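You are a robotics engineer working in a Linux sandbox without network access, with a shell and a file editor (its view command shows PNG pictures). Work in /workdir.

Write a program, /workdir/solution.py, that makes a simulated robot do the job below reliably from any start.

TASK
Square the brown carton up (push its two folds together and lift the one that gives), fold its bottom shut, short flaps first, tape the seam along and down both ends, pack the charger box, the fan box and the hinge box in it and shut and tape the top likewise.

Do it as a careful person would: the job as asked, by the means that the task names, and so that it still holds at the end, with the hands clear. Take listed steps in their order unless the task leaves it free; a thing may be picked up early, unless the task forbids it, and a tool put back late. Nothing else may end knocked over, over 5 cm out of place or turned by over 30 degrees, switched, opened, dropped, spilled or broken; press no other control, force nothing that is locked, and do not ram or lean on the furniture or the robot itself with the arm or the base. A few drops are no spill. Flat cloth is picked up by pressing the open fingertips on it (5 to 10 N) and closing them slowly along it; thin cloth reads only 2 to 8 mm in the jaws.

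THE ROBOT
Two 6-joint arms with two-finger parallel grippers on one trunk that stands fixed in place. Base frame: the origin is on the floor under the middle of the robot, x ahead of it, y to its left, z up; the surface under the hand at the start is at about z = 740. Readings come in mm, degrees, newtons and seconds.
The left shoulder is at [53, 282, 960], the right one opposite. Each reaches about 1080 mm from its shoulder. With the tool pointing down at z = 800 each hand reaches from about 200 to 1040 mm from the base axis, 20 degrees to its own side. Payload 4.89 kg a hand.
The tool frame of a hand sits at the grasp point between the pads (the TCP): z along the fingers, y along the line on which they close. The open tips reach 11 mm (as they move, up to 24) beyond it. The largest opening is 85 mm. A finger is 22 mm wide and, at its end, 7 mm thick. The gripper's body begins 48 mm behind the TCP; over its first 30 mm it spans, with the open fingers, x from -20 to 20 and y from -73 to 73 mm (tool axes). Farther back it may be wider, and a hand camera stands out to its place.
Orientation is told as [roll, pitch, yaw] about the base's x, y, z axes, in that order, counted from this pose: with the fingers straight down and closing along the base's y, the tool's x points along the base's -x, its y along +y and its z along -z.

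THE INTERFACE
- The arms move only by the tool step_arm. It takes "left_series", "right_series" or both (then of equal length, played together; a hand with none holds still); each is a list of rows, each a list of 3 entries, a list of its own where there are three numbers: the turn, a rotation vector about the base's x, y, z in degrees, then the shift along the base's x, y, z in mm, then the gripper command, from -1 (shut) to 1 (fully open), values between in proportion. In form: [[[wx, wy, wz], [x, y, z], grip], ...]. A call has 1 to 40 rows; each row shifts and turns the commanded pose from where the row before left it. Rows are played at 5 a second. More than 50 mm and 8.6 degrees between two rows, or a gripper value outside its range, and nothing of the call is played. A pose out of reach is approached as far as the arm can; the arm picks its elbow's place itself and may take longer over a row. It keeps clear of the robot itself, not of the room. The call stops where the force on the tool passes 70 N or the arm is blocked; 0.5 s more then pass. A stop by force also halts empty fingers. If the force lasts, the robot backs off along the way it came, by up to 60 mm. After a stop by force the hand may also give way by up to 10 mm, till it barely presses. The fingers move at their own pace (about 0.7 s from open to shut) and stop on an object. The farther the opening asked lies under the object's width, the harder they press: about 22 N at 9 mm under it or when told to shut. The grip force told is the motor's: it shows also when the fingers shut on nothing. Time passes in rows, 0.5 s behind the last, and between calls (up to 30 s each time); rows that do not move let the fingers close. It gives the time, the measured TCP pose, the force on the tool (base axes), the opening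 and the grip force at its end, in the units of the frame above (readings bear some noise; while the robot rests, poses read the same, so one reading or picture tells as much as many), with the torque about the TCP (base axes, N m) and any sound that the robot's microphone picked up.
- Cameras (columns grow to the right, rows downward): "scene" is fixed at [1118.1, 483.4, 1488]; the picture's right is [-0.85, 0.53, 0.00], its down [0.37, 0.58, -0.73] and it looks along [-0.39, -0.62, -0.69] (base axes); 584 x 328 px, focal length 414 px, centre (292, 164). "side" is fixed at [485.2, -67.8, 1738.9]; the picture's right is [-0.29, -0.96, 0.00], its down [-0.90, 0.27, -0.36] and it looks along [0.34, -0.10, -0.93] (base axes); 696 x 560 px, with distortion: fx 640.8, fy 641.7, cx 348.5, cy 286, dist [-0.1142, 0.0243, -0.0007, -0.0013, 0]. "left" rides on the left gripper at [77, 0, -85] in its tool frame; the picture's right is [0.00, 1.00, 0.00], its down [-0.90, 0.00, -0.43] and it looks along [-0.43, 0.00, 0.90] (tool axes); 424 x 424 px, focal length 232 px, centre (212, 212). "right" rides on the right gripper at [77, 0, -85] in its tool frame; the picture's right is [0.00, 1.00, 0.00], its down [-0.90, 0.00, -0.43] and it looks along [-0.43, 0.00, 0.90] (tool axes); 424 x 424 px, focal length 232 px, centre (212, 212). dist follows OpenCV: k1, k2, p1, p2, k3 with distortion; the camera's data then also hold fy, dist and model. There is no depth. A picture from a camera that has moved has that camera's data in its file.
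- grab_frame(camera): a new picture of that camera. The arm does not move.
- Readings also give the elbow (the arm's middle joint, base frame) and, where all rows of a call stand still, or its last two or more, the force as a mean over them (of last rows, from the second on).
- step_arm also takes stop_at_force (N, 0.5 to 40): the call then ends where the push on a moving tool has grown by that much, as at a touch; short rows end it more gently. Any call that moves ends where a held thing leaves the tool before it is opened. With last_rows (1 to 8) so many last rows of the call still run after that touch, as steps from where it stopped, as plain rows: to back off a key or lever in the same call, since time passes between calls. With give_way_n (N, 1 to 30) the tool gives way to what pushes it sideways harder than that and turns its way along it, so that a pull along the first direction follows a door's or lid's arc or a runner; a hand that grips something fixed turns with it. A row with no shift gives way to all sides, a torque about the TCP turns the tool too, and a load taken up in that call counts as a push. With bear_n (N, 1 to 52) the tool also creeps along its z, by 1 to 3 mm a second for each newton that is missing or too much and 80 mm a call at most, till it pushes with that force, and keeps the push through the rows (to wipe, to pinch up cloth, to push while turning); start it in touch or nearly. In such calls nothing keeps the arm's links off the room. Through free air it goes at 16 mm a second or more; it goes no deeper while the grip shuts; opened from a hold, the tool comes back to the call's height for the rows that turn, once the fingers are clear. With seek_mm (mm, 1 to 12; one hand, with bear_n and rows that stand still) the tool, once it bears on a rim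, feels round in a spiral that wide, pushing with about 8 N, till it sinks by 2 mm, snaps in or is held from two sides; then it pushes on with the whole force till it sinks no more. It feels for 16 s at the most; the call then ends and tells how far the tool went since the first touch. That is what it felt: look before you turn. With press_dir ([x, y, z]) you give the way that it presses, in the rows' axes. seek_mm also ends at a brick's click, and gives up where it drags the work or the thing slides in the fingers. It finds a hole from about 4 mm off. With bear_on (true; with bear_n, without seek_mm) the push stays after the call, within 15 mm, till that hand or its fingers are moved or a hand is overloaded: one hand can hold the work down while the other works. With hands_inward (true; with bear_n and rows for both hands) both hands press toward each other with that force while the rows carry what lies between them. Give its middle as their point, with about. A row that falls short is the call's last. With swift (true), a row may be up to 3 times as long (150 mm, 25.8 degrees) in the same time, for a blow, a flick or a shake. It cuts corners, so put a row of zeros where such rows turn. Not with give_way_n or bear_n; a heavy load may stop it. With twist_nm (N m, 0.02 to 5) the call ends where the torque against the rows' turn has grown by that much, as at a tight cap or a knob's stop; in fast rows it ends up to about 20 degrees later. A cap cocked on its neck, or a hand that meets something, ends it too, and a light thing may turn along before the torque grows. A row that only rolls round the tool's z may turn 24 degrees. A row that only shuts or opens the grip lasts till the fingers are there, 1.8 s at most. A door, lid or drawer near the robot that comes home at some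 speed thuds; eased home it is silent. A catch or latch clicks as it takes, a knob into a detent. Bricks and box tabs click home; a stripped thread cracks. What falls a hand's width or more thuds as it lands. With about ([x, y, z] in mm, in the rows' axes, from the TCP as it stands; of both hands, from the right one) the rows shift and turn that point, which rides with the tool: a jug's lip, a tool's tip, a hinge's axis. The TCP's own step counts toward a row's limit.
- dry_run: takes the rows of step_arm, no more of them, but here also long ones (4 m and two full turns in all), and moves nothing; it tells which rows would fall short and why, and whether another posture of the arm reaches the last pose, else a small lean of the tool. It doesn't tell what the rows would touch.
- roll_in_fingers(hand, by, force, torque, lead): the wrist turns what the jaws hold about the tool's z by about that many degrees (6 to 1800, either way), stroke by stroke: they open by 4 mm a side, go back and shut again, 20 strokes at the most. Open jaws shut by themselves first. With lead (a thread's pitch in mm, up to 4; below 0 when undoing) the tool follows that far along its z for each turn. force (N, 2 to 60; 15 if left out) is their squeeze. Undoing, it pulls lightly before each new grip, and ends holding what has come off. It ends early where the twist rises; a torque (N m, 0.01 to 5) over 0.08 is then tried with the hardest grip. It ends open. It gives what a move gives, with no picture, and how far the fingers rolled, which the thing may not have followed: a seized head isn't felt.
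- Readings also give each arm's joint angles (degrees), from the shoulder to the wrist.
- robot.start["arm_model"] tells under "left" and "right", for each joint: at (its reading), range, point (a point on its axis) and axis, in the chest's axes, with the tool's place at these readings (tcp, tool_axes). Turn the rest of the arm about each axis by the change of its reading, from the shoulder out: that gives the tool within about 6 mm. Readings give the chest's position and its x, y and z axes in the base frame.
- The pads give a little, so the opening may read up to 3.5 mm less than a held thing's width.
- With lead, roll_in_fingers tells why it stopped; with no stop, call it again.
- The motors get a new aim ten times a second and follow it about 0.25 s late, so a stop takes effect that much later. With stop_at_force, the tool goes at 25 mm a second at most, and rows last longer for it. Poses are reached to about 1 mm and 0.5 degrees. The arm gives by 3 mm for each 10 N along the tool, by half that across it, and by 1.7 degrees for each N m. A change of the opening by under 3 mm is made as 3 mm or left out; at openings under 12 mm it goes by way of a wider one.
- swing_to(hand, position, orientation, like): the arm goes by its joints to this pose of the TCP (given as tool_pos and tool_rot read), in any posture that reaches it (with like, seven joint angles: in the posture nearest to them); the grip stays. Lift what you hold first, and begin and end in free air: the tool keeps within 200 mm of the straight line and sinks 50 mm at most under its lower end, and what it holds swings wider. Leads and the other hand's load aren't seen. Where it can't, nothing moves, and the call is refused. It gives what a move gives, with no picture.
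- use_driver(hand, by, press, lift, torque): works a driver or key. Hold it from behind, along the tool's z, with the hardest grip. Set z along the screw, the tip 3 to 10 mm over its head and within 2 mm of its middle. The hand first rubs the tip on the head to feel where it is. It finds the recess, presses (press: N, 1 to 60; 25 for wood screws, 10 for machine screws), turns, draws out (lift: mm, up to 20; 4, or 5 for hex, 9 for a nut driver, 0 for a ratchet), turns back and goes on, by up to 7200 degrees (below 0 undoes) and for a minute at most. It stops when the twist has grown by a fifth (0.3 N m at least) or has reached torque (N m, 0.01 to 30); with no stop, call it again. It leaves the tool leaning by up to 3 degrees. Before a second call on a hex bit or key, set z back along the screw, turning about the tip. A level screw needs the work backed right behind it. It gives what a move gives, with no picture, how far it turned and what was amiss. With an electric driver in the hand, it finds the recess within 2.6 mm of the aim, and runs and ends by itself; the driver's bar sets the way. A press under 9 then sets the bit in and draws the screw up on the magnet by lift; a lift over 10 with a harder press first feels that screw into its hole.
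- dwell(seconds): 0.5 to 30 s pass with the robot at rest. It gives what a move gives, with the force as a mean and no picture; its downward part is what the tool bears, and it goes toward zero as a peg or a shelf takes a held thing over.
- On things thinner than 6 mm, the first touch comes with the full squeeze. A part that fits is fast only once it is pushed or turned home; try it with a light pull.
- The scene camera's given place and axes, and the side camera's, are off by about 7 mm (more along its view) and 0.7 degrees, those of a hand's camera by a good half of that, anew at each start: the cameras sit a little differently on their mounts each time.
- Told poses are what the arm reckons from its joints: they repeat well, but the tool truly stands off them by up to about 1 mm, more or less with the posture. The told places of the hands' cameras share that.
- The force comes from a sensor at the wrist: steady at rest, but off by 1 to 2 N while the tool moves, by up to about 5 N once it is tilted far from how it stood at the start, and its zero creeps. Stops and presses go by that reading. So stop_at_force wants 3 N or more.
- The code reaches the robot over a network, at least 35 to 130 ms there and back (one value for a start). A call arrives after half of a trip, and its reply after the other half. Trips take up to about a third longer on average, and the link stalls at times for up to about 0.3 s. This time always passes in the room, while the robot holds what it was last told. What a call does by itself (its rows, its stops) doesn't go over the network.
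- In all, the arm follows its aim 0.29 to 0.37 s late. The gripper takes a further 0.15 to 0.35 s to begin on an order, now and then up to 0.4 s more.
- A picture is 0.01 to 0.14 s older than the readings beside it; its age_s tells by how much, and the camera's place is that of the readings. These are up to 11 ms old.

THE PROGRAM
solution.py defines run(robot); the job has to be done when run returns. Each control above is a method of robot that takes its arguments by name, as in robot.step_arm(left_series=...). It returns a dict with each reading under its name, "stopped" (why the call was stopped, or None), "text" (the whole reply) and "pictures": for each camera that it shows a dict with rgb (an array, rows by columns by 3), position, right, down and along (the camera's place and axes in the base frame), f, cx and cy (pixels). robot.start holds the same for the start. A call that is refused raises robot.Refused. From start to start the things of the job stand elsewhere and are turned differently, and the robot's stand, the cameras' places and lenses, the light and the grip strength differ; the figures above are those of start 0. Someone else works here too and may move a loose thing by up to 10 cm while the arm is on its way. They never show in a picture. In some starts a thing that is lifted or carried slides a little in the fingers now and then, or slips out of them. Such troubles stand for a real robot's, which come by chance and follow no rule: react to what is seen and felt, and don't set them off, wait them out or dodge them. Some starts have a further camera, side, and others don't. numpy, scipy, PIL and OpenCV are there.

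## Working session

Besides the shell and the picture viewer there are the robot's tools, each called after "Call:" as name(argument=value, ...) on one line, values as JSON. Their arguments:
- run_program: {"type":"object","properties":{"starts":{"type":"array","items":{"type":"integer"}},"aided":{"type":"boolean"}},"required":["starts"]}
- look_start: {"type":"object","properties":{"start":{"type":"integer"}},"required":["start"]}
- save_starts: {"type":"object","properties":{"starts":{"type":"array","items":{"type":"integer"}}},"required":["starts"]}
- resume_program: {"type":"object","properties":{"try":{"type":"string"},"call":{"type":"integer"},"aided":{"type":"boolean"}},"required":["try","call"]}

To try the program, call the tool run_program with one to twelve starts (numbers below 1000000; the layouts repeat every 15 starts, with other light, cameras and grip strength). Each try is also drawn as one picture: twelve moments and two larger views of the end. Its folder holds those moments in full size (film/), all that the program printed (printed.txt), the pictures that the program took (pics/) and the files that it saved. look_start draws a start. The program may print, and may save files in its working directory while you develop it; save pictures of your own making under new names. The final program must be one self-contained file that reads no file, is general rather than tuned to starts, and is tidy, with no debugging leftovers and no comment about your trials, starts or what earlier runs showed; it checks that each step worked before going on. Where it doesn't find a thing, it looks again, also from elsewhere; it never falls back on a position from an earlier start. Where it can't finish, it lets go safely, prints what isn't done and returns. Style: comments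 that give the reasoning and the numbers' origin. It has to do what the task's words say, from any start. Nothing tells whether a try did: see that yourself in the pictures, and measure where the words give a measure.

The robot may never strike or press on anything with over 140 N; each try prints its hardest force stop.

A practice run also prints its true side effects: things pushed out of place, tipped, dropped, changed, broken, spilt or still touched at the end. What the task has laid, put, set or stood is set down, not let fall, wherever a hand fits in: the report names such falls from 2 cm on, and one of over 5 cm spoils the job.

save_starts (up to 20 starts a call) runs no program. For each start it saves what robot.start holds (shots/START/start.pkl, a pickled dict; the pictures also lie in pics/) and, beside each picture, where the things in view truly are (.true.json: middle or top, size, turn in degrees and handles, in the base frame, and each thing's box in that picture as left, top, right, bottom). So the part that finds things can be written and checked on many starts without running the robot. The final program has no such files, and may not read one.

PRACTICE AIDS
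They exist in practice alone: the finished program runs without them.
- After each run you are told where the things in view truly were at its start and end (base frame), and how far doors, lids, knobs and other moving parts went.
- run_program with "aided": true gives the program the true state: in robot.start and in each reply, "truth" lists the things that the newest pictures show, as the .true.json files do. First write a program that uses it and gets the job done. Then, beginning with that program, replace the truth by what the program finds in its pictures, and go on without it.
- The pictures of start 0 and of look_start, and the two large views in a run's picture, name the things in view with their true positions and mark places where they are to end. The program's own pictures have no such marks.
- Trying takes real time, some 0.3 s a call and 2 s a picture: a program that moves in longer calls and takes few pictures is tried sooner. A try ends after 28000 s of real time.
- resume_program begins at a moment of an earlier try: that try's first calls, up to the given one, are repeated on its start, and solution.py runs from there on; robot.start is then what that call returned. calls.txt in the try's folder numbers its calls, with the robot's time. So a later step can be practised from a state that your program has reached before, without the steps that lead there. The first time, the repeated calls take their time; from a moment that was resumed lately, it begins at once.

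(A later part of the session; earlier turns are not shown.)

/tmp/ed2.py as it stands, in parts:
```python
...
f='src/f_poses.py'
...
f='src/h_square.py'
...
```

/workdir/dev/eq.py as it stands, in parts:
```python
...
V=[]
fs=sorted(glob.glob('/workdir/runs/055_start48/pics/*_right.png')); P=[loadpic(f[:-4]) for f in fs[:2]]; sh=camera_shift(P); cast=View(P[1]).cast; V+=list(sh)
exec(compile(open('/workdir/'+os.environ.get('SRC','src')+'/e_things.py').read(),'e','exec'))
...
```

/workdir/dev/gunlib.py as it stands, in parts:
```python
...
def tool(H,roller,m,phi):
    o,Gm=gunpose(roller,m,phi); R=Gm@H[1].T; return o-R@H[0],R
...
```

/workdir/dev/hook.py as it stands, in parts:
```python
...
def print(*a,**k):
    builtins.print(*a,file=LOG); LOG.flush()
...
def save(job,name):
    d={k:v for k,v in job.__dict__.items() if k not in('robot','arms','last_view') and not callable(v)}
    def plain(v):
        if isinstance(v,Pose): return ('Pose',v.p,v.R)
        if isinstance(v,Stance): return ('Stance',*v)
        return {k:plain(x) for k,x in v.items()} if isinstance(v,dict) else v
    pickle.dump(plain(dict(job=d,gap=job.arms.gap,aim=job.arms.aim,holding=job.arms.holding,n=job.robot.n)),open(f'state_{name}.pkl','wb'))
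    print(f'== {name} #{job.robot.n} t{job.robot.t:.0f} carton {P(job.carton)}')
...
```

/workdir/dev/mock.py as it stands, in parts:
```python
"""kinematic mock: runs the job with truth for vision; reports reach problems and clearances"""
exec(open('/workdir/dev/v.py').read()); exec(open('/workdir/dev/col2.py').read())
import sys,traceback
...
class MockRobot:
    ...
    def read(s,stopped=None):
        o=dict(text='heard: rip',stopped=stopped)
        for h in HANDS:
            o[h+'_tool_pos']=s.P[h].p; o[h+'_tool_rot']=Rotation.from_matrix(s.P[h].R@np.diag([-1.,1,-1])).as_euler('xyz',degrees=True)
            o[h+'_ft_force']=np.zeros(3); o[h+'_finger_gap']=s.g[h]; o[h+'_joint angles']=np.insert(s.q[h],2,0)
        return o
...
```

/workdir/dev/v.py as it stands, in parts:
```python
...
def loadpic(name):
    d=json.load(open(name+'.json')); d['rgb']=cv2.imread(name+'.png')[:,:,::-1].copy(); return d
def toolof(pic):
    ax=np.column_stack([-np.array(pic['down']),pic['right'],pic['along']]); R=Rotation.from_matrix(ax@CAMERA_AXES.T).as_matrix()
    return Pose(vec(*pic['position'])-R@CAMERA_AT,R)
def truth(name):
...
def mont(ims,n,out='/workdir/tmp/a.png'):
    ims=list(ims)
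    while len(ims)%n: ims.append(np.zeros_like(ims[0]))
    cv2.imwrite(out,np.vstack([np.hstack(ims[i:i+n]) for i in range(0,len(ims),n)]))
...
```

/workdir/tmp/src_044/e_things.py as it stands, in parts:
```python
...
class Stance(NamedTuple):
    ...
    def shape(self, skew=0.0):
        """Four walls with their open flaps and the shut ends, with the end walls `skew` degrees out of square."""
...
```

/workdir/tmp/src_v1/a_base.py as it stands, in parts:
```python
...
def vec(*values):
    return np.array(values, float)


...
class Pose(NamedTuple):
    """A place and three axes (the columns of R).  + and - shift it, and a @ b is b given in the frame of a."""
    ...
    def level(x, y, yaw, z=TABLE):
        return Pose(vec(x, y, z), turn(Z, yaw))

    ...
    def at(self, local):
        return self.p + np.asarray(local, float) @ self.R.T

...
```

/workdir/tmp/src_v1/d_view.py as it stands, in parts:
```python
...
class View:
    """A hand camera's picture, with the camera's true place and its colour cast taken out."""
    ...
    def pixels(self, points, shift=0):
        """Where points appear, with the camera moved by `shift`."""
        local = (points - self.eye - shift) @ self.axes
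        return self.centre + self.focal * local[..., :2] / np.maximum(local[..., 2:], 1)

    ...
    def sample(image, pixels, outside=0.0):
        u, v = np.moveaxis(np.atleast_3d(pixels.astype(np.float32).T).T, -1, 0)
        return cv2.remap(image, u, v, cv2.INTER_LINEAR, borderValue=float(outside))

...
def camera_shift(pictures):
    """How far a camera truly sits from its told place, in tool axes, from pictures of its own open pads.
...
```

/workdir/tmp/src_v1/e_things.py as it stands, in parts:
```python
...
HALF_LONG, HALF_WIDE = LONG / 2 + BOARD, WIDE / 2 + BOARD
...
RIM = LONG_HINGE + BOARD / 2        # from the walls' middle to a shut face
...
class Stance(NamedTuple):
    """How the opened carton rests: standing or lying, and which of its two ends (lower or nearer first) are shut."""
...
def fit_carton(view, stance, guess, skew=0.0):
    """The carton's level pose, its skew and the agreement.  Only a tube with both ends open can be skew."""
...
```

```bash
cd /workdir
cat > dev/tapecheck.py <<'EOF'
"""montage of bottom seam, top seam and both ends, rectified, for final runs"""
exec(open('/workdir/dev/v.py').read()); import sys,os
def face(v,rgb,pose,o,a,b,w,h,s=0.8):
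    u,t=np.meshgrid(np.arange(-w/2,w/2,1/s),np.arange(-h/2,h/2,1/s)); P=pose.at(o+u[...,None]*a+t[...,None]*b)
    return v.sample(rgb,v.pixels(P))
rows=[]
for d in sys.argv[1:]:
    fs=[f[:-4] for f in sorted(glob.glob(d+'/pics/*_right.png'))]; pics=[loadpic(f) for f in fs]
    sh,cast=camera_shift([pics[1],pics[0]]),View(pics[1]).cast; V=[View(p,sh,cast) for p in pics]
    gunlook=[i for i,v in enumerate(V) if i>1 and v.tool.p[2]<950 and v.tool.p[1]<-480]     # take, back, take, back
    cells=[]
    for i,st in ((gunlook[1]+1,Stance(True,(False,True))),(len(V)-1,Stance(True,(True,True)))):
        pose,_,q=fit_carton(V[i],st,Pose.level(740,-230,-42)); m=pose+st.depth*Z
        cells.append(face(V[i],pics[i]['rgb'][:,:,::-1].copy(),m,RIM*Z,X,-Y,250,125))
    # right end: the latest picture that faces it; left end: the last scene frame
    out=m.R[:,0]; c=m.at(HALF_LONG*X); i=len(V)-2
    cells.append(face(V[i],pics[i]['rgb'][:,:,::-1].copy(),m,HALF_LONG*X,Y,-Z,165,125))
    sc=loadpic(d+'/pics/000_scene'); last=cv2.imread(sorted(glob.glob(d+'/film/*.png'))[-1]); k=last.shape[1]/sc['rgb'].shape[1]
    v=copy.copy(V[0]); v.axes=np.column_stack([sc[n] for n in('right','down','along')]); v.eye=vec(*sc['position']); v.focal=sc['f']*k; v.centre=vec(sc['cx'],sc['cy'])*k
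    cells.append(face(v,last,m,-HALF_LONG*X,-Y,-Z,165,125))
    im=np.hstack([np.pad(c,((1,1),(1,1),(0,0))) for c in cells]); im=(255*(im/255.)**0.7).astype(np.uint8); cv2.putText(im,d[-2:],(3,14),0,0.5,(255,255,255),1); rows.append(im)
mont(rows,2)
EOF
OMP_NUM_THREADS=1 python3 dev/tapecheck.py runs/056_start51 runs/057_start*; sed -n 1,3p runs/057_start61/calls.txt | cut -c1-200; grep -n -i "short\|reach" runs/057_start61/calls.txt | cut -c1-200 | head
```

```text
1 1.1 s dwell
2 3.0 s step_arm
3 4.2 s dwell
```

View /workdir/tmp/a.png

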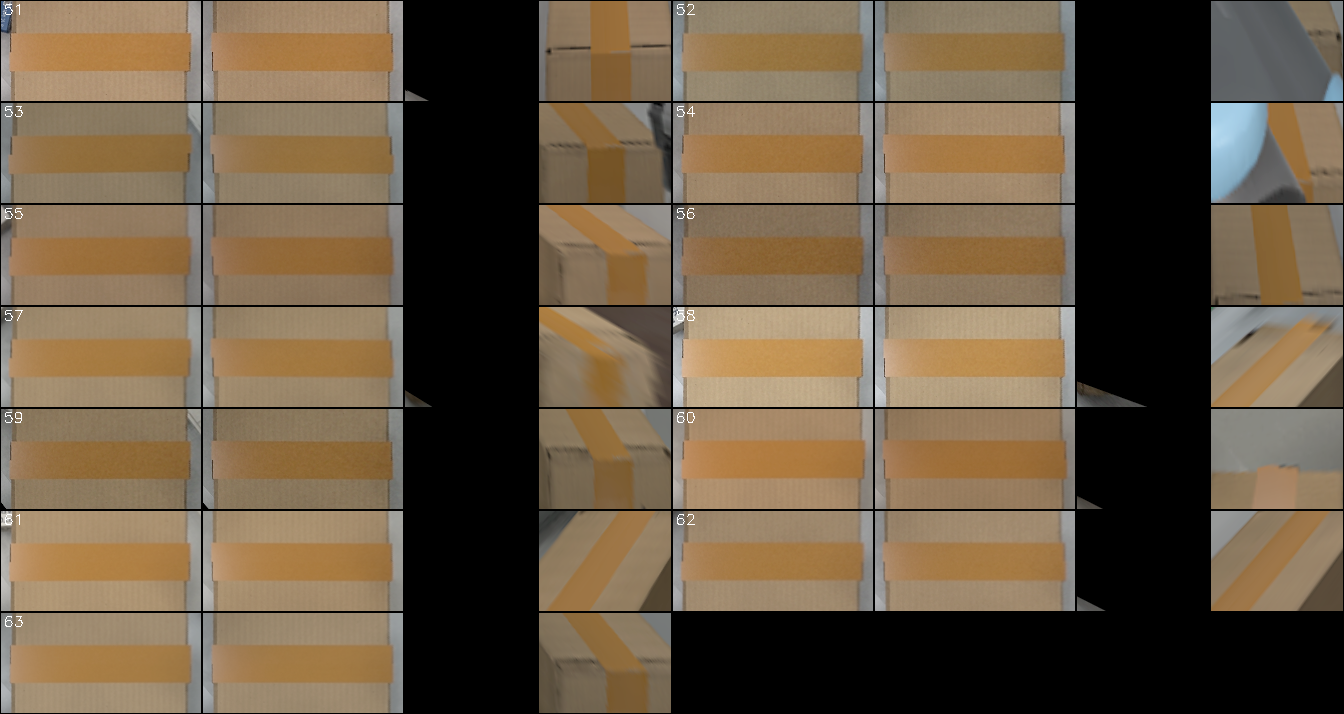

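```bash
cd /workdir; python3 - <<'EOF'
exec(open('/workdir/dev/v.py').read())
ims=[]
for d in ['runs/056_start51']+sorted(glob.glob('runs/057_start*')):
    im=cv2.imread(sorted(glob.glob(d+'/film/*.png'))[-1]); h=cv2.cvtColor(im,cv2.COLOR_BGR2HSV)
    m=((h[...,0]>8)&(h[...,0]<24)&(h[...,1]>60)).astype(np.uint8); m=cv2.morphologyEx(m,cv2.MORPH_OPEN,np.ones((5,5)))
    n,l,st,c=cv2.connectedComponentsWithStats(m); k=1+st[1:,4].argmax(); x,y=c[k]; r=max(st[k,2],st[k,3])*0.62+8
    crop=cv2.resize(cv2.getRectSubPix(im,(int(2*r),int(2*r)),(x,y)),(250,250),interpolation=cv2.INTER_CUBIC); crop=(255*(crop/255.)**0.7).astype(np.uint8)
    cv2.putText(crop,d[-2:],(3,16),0,0.6,(0,0,255),2); ims.append(crop)
mont(ims,5)
EOF
```

```text
(no output)
```

View /workdir/tmp/a.png

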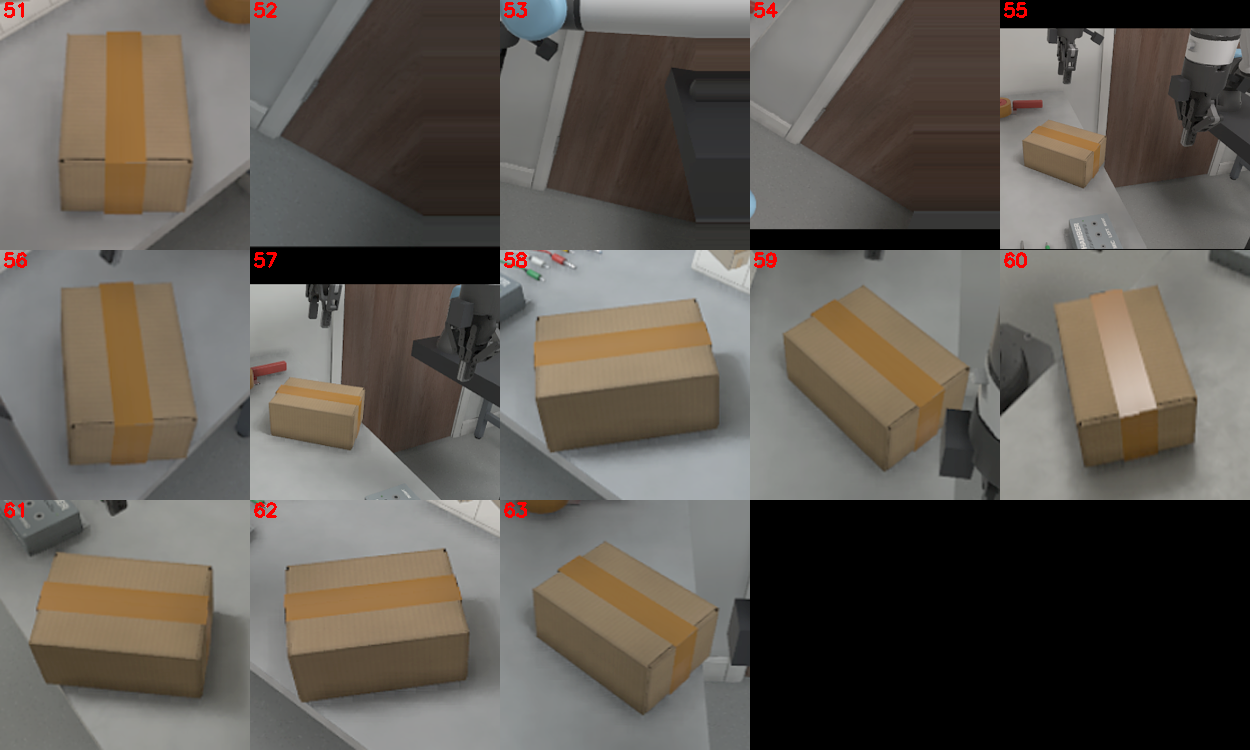

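```bash
cd /workdir && md5sum solution.py tmp/final_v1.py && wc -l solution.py && ls runs | tail -16 && ls runs/057_start52 runs/057_start52/film runs/057_start54/film
```

```text
9e2513a1df861b60eaab8e2c09fcebbd  solution.py
9e2513a1df861b60eaab8e2c09fcebbd  tmp/final_v1.py
1862 solution.py
055_start48
055_start49
055_start50
056_start51
057_start52
057_start53
057_start54
057_start55
057_start56
057_start57
057_start58
057_start59
057_start60
057_start61
057_start62
057_start63
runs/057_start52:
calls.txt
film
film.png
pics
printed.txt
solution.py

runs/057_start52/film:
00_0s.png
01_40s.png
02_64s.png
03_116s.png
04_168s.png
05_241s.png
06_300s.png
07_421s.png
08_581s.png
09_756s.png
10_838s.png
11_950s.png

runs/057_start54/film:
00_0s.png
01_35s.png
02_70s.png
03_102s.png
04_154s.png
05_218s.png
06_309s.png
07_437s.png
08_607s.png
09_721s.png
10_848s.png
11_953s.png
```

```bash
cd /workdir && for d in runs/056* runs/057*; do echo "== $d"; [ -f $d/printed.txt ] && cat $d/printed.txt | head -20; done; grep -nE "open\(|pickle|np\.load|imread|imwrite|truth|\.save\(" solution.py
```

```text
== runs/056_start51
The carton is packed, shut and taped.
== runs/057_start52
The carton is packed, shut and taped.
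== runs/057_start53
The carton is packed, shut and taped.
== runs/057_start54
The carton is packed, shut and taped.
== runs/057_start55
The carton is packed, shut and taped.
== runs/057_start56
The carton is packed, shut and taped.
== runs/057_start57
Trouble in packing the charger box: the thing has slipped out of the fingers.
The carton is packed, shut and taped.
== runs/057_start58
The carton is packed, shut and taped.
== runs/057_start59
Trouble in packing the charger box: the thing has slipped out of the fingers.
The carton is packed, shut and taped.
== runs/057_start60
The carton is packed, shut and taped.
== runs/057_start61
Trouble in packing the fan box: a pose is out of reach.
The carton is packed, shut and taped.
== runs/057_start62
Trouble in packing the hinge box: the thing has slipped out of the fingers.
The carton is packed, shut and taped.
== runs/057_start63
The carton is packed, shut and taped.
```

```bash
cd /workdir && python3 -c "
from PIL import Image
import glob
ims=[Image.open(glob.glob(f'runs/057_start{s}/film/11_*.png')[0]).convert('RGB') for s in (52,53,54)]
print([i.size for i in ims])
w=max(i.size[0] for i in ims); h=sum(i.size[1] for i in ims)
M=Image.new('RGB',(w,h)); y=0
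for i in ims: M.paste(i,(0,y)); y+=i.size[1]
M.save('tmp/end_52_54.png')
"
```

```text
[(640, 400), (640, 400), (640, 400)]
```

View /workdir/tmp/end_52_54.png

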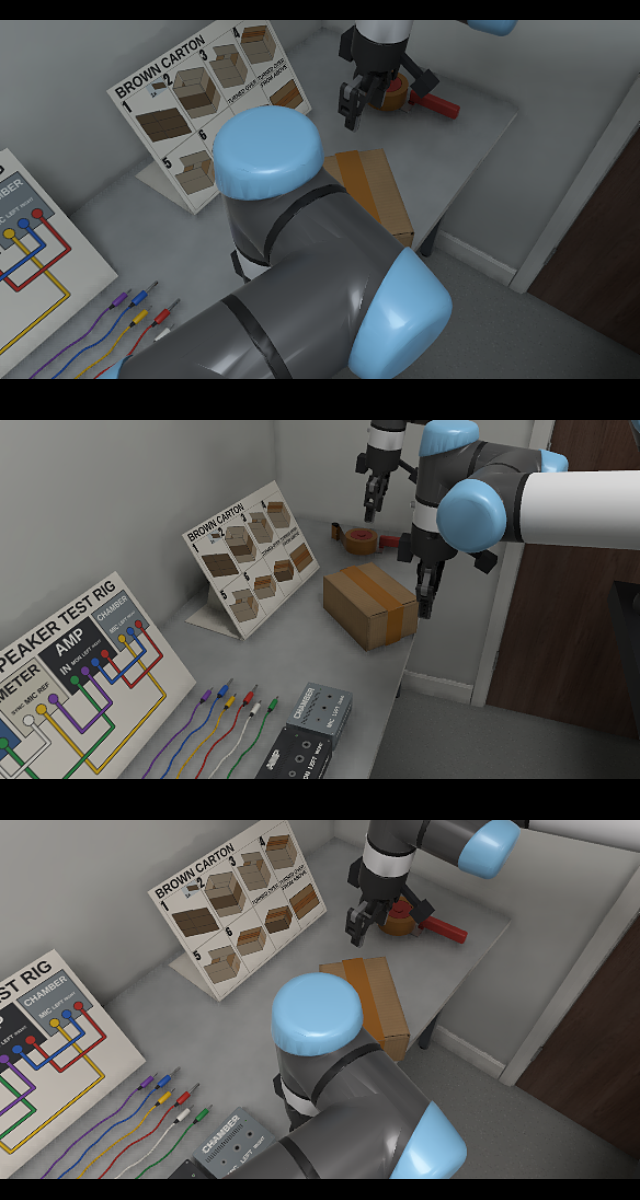

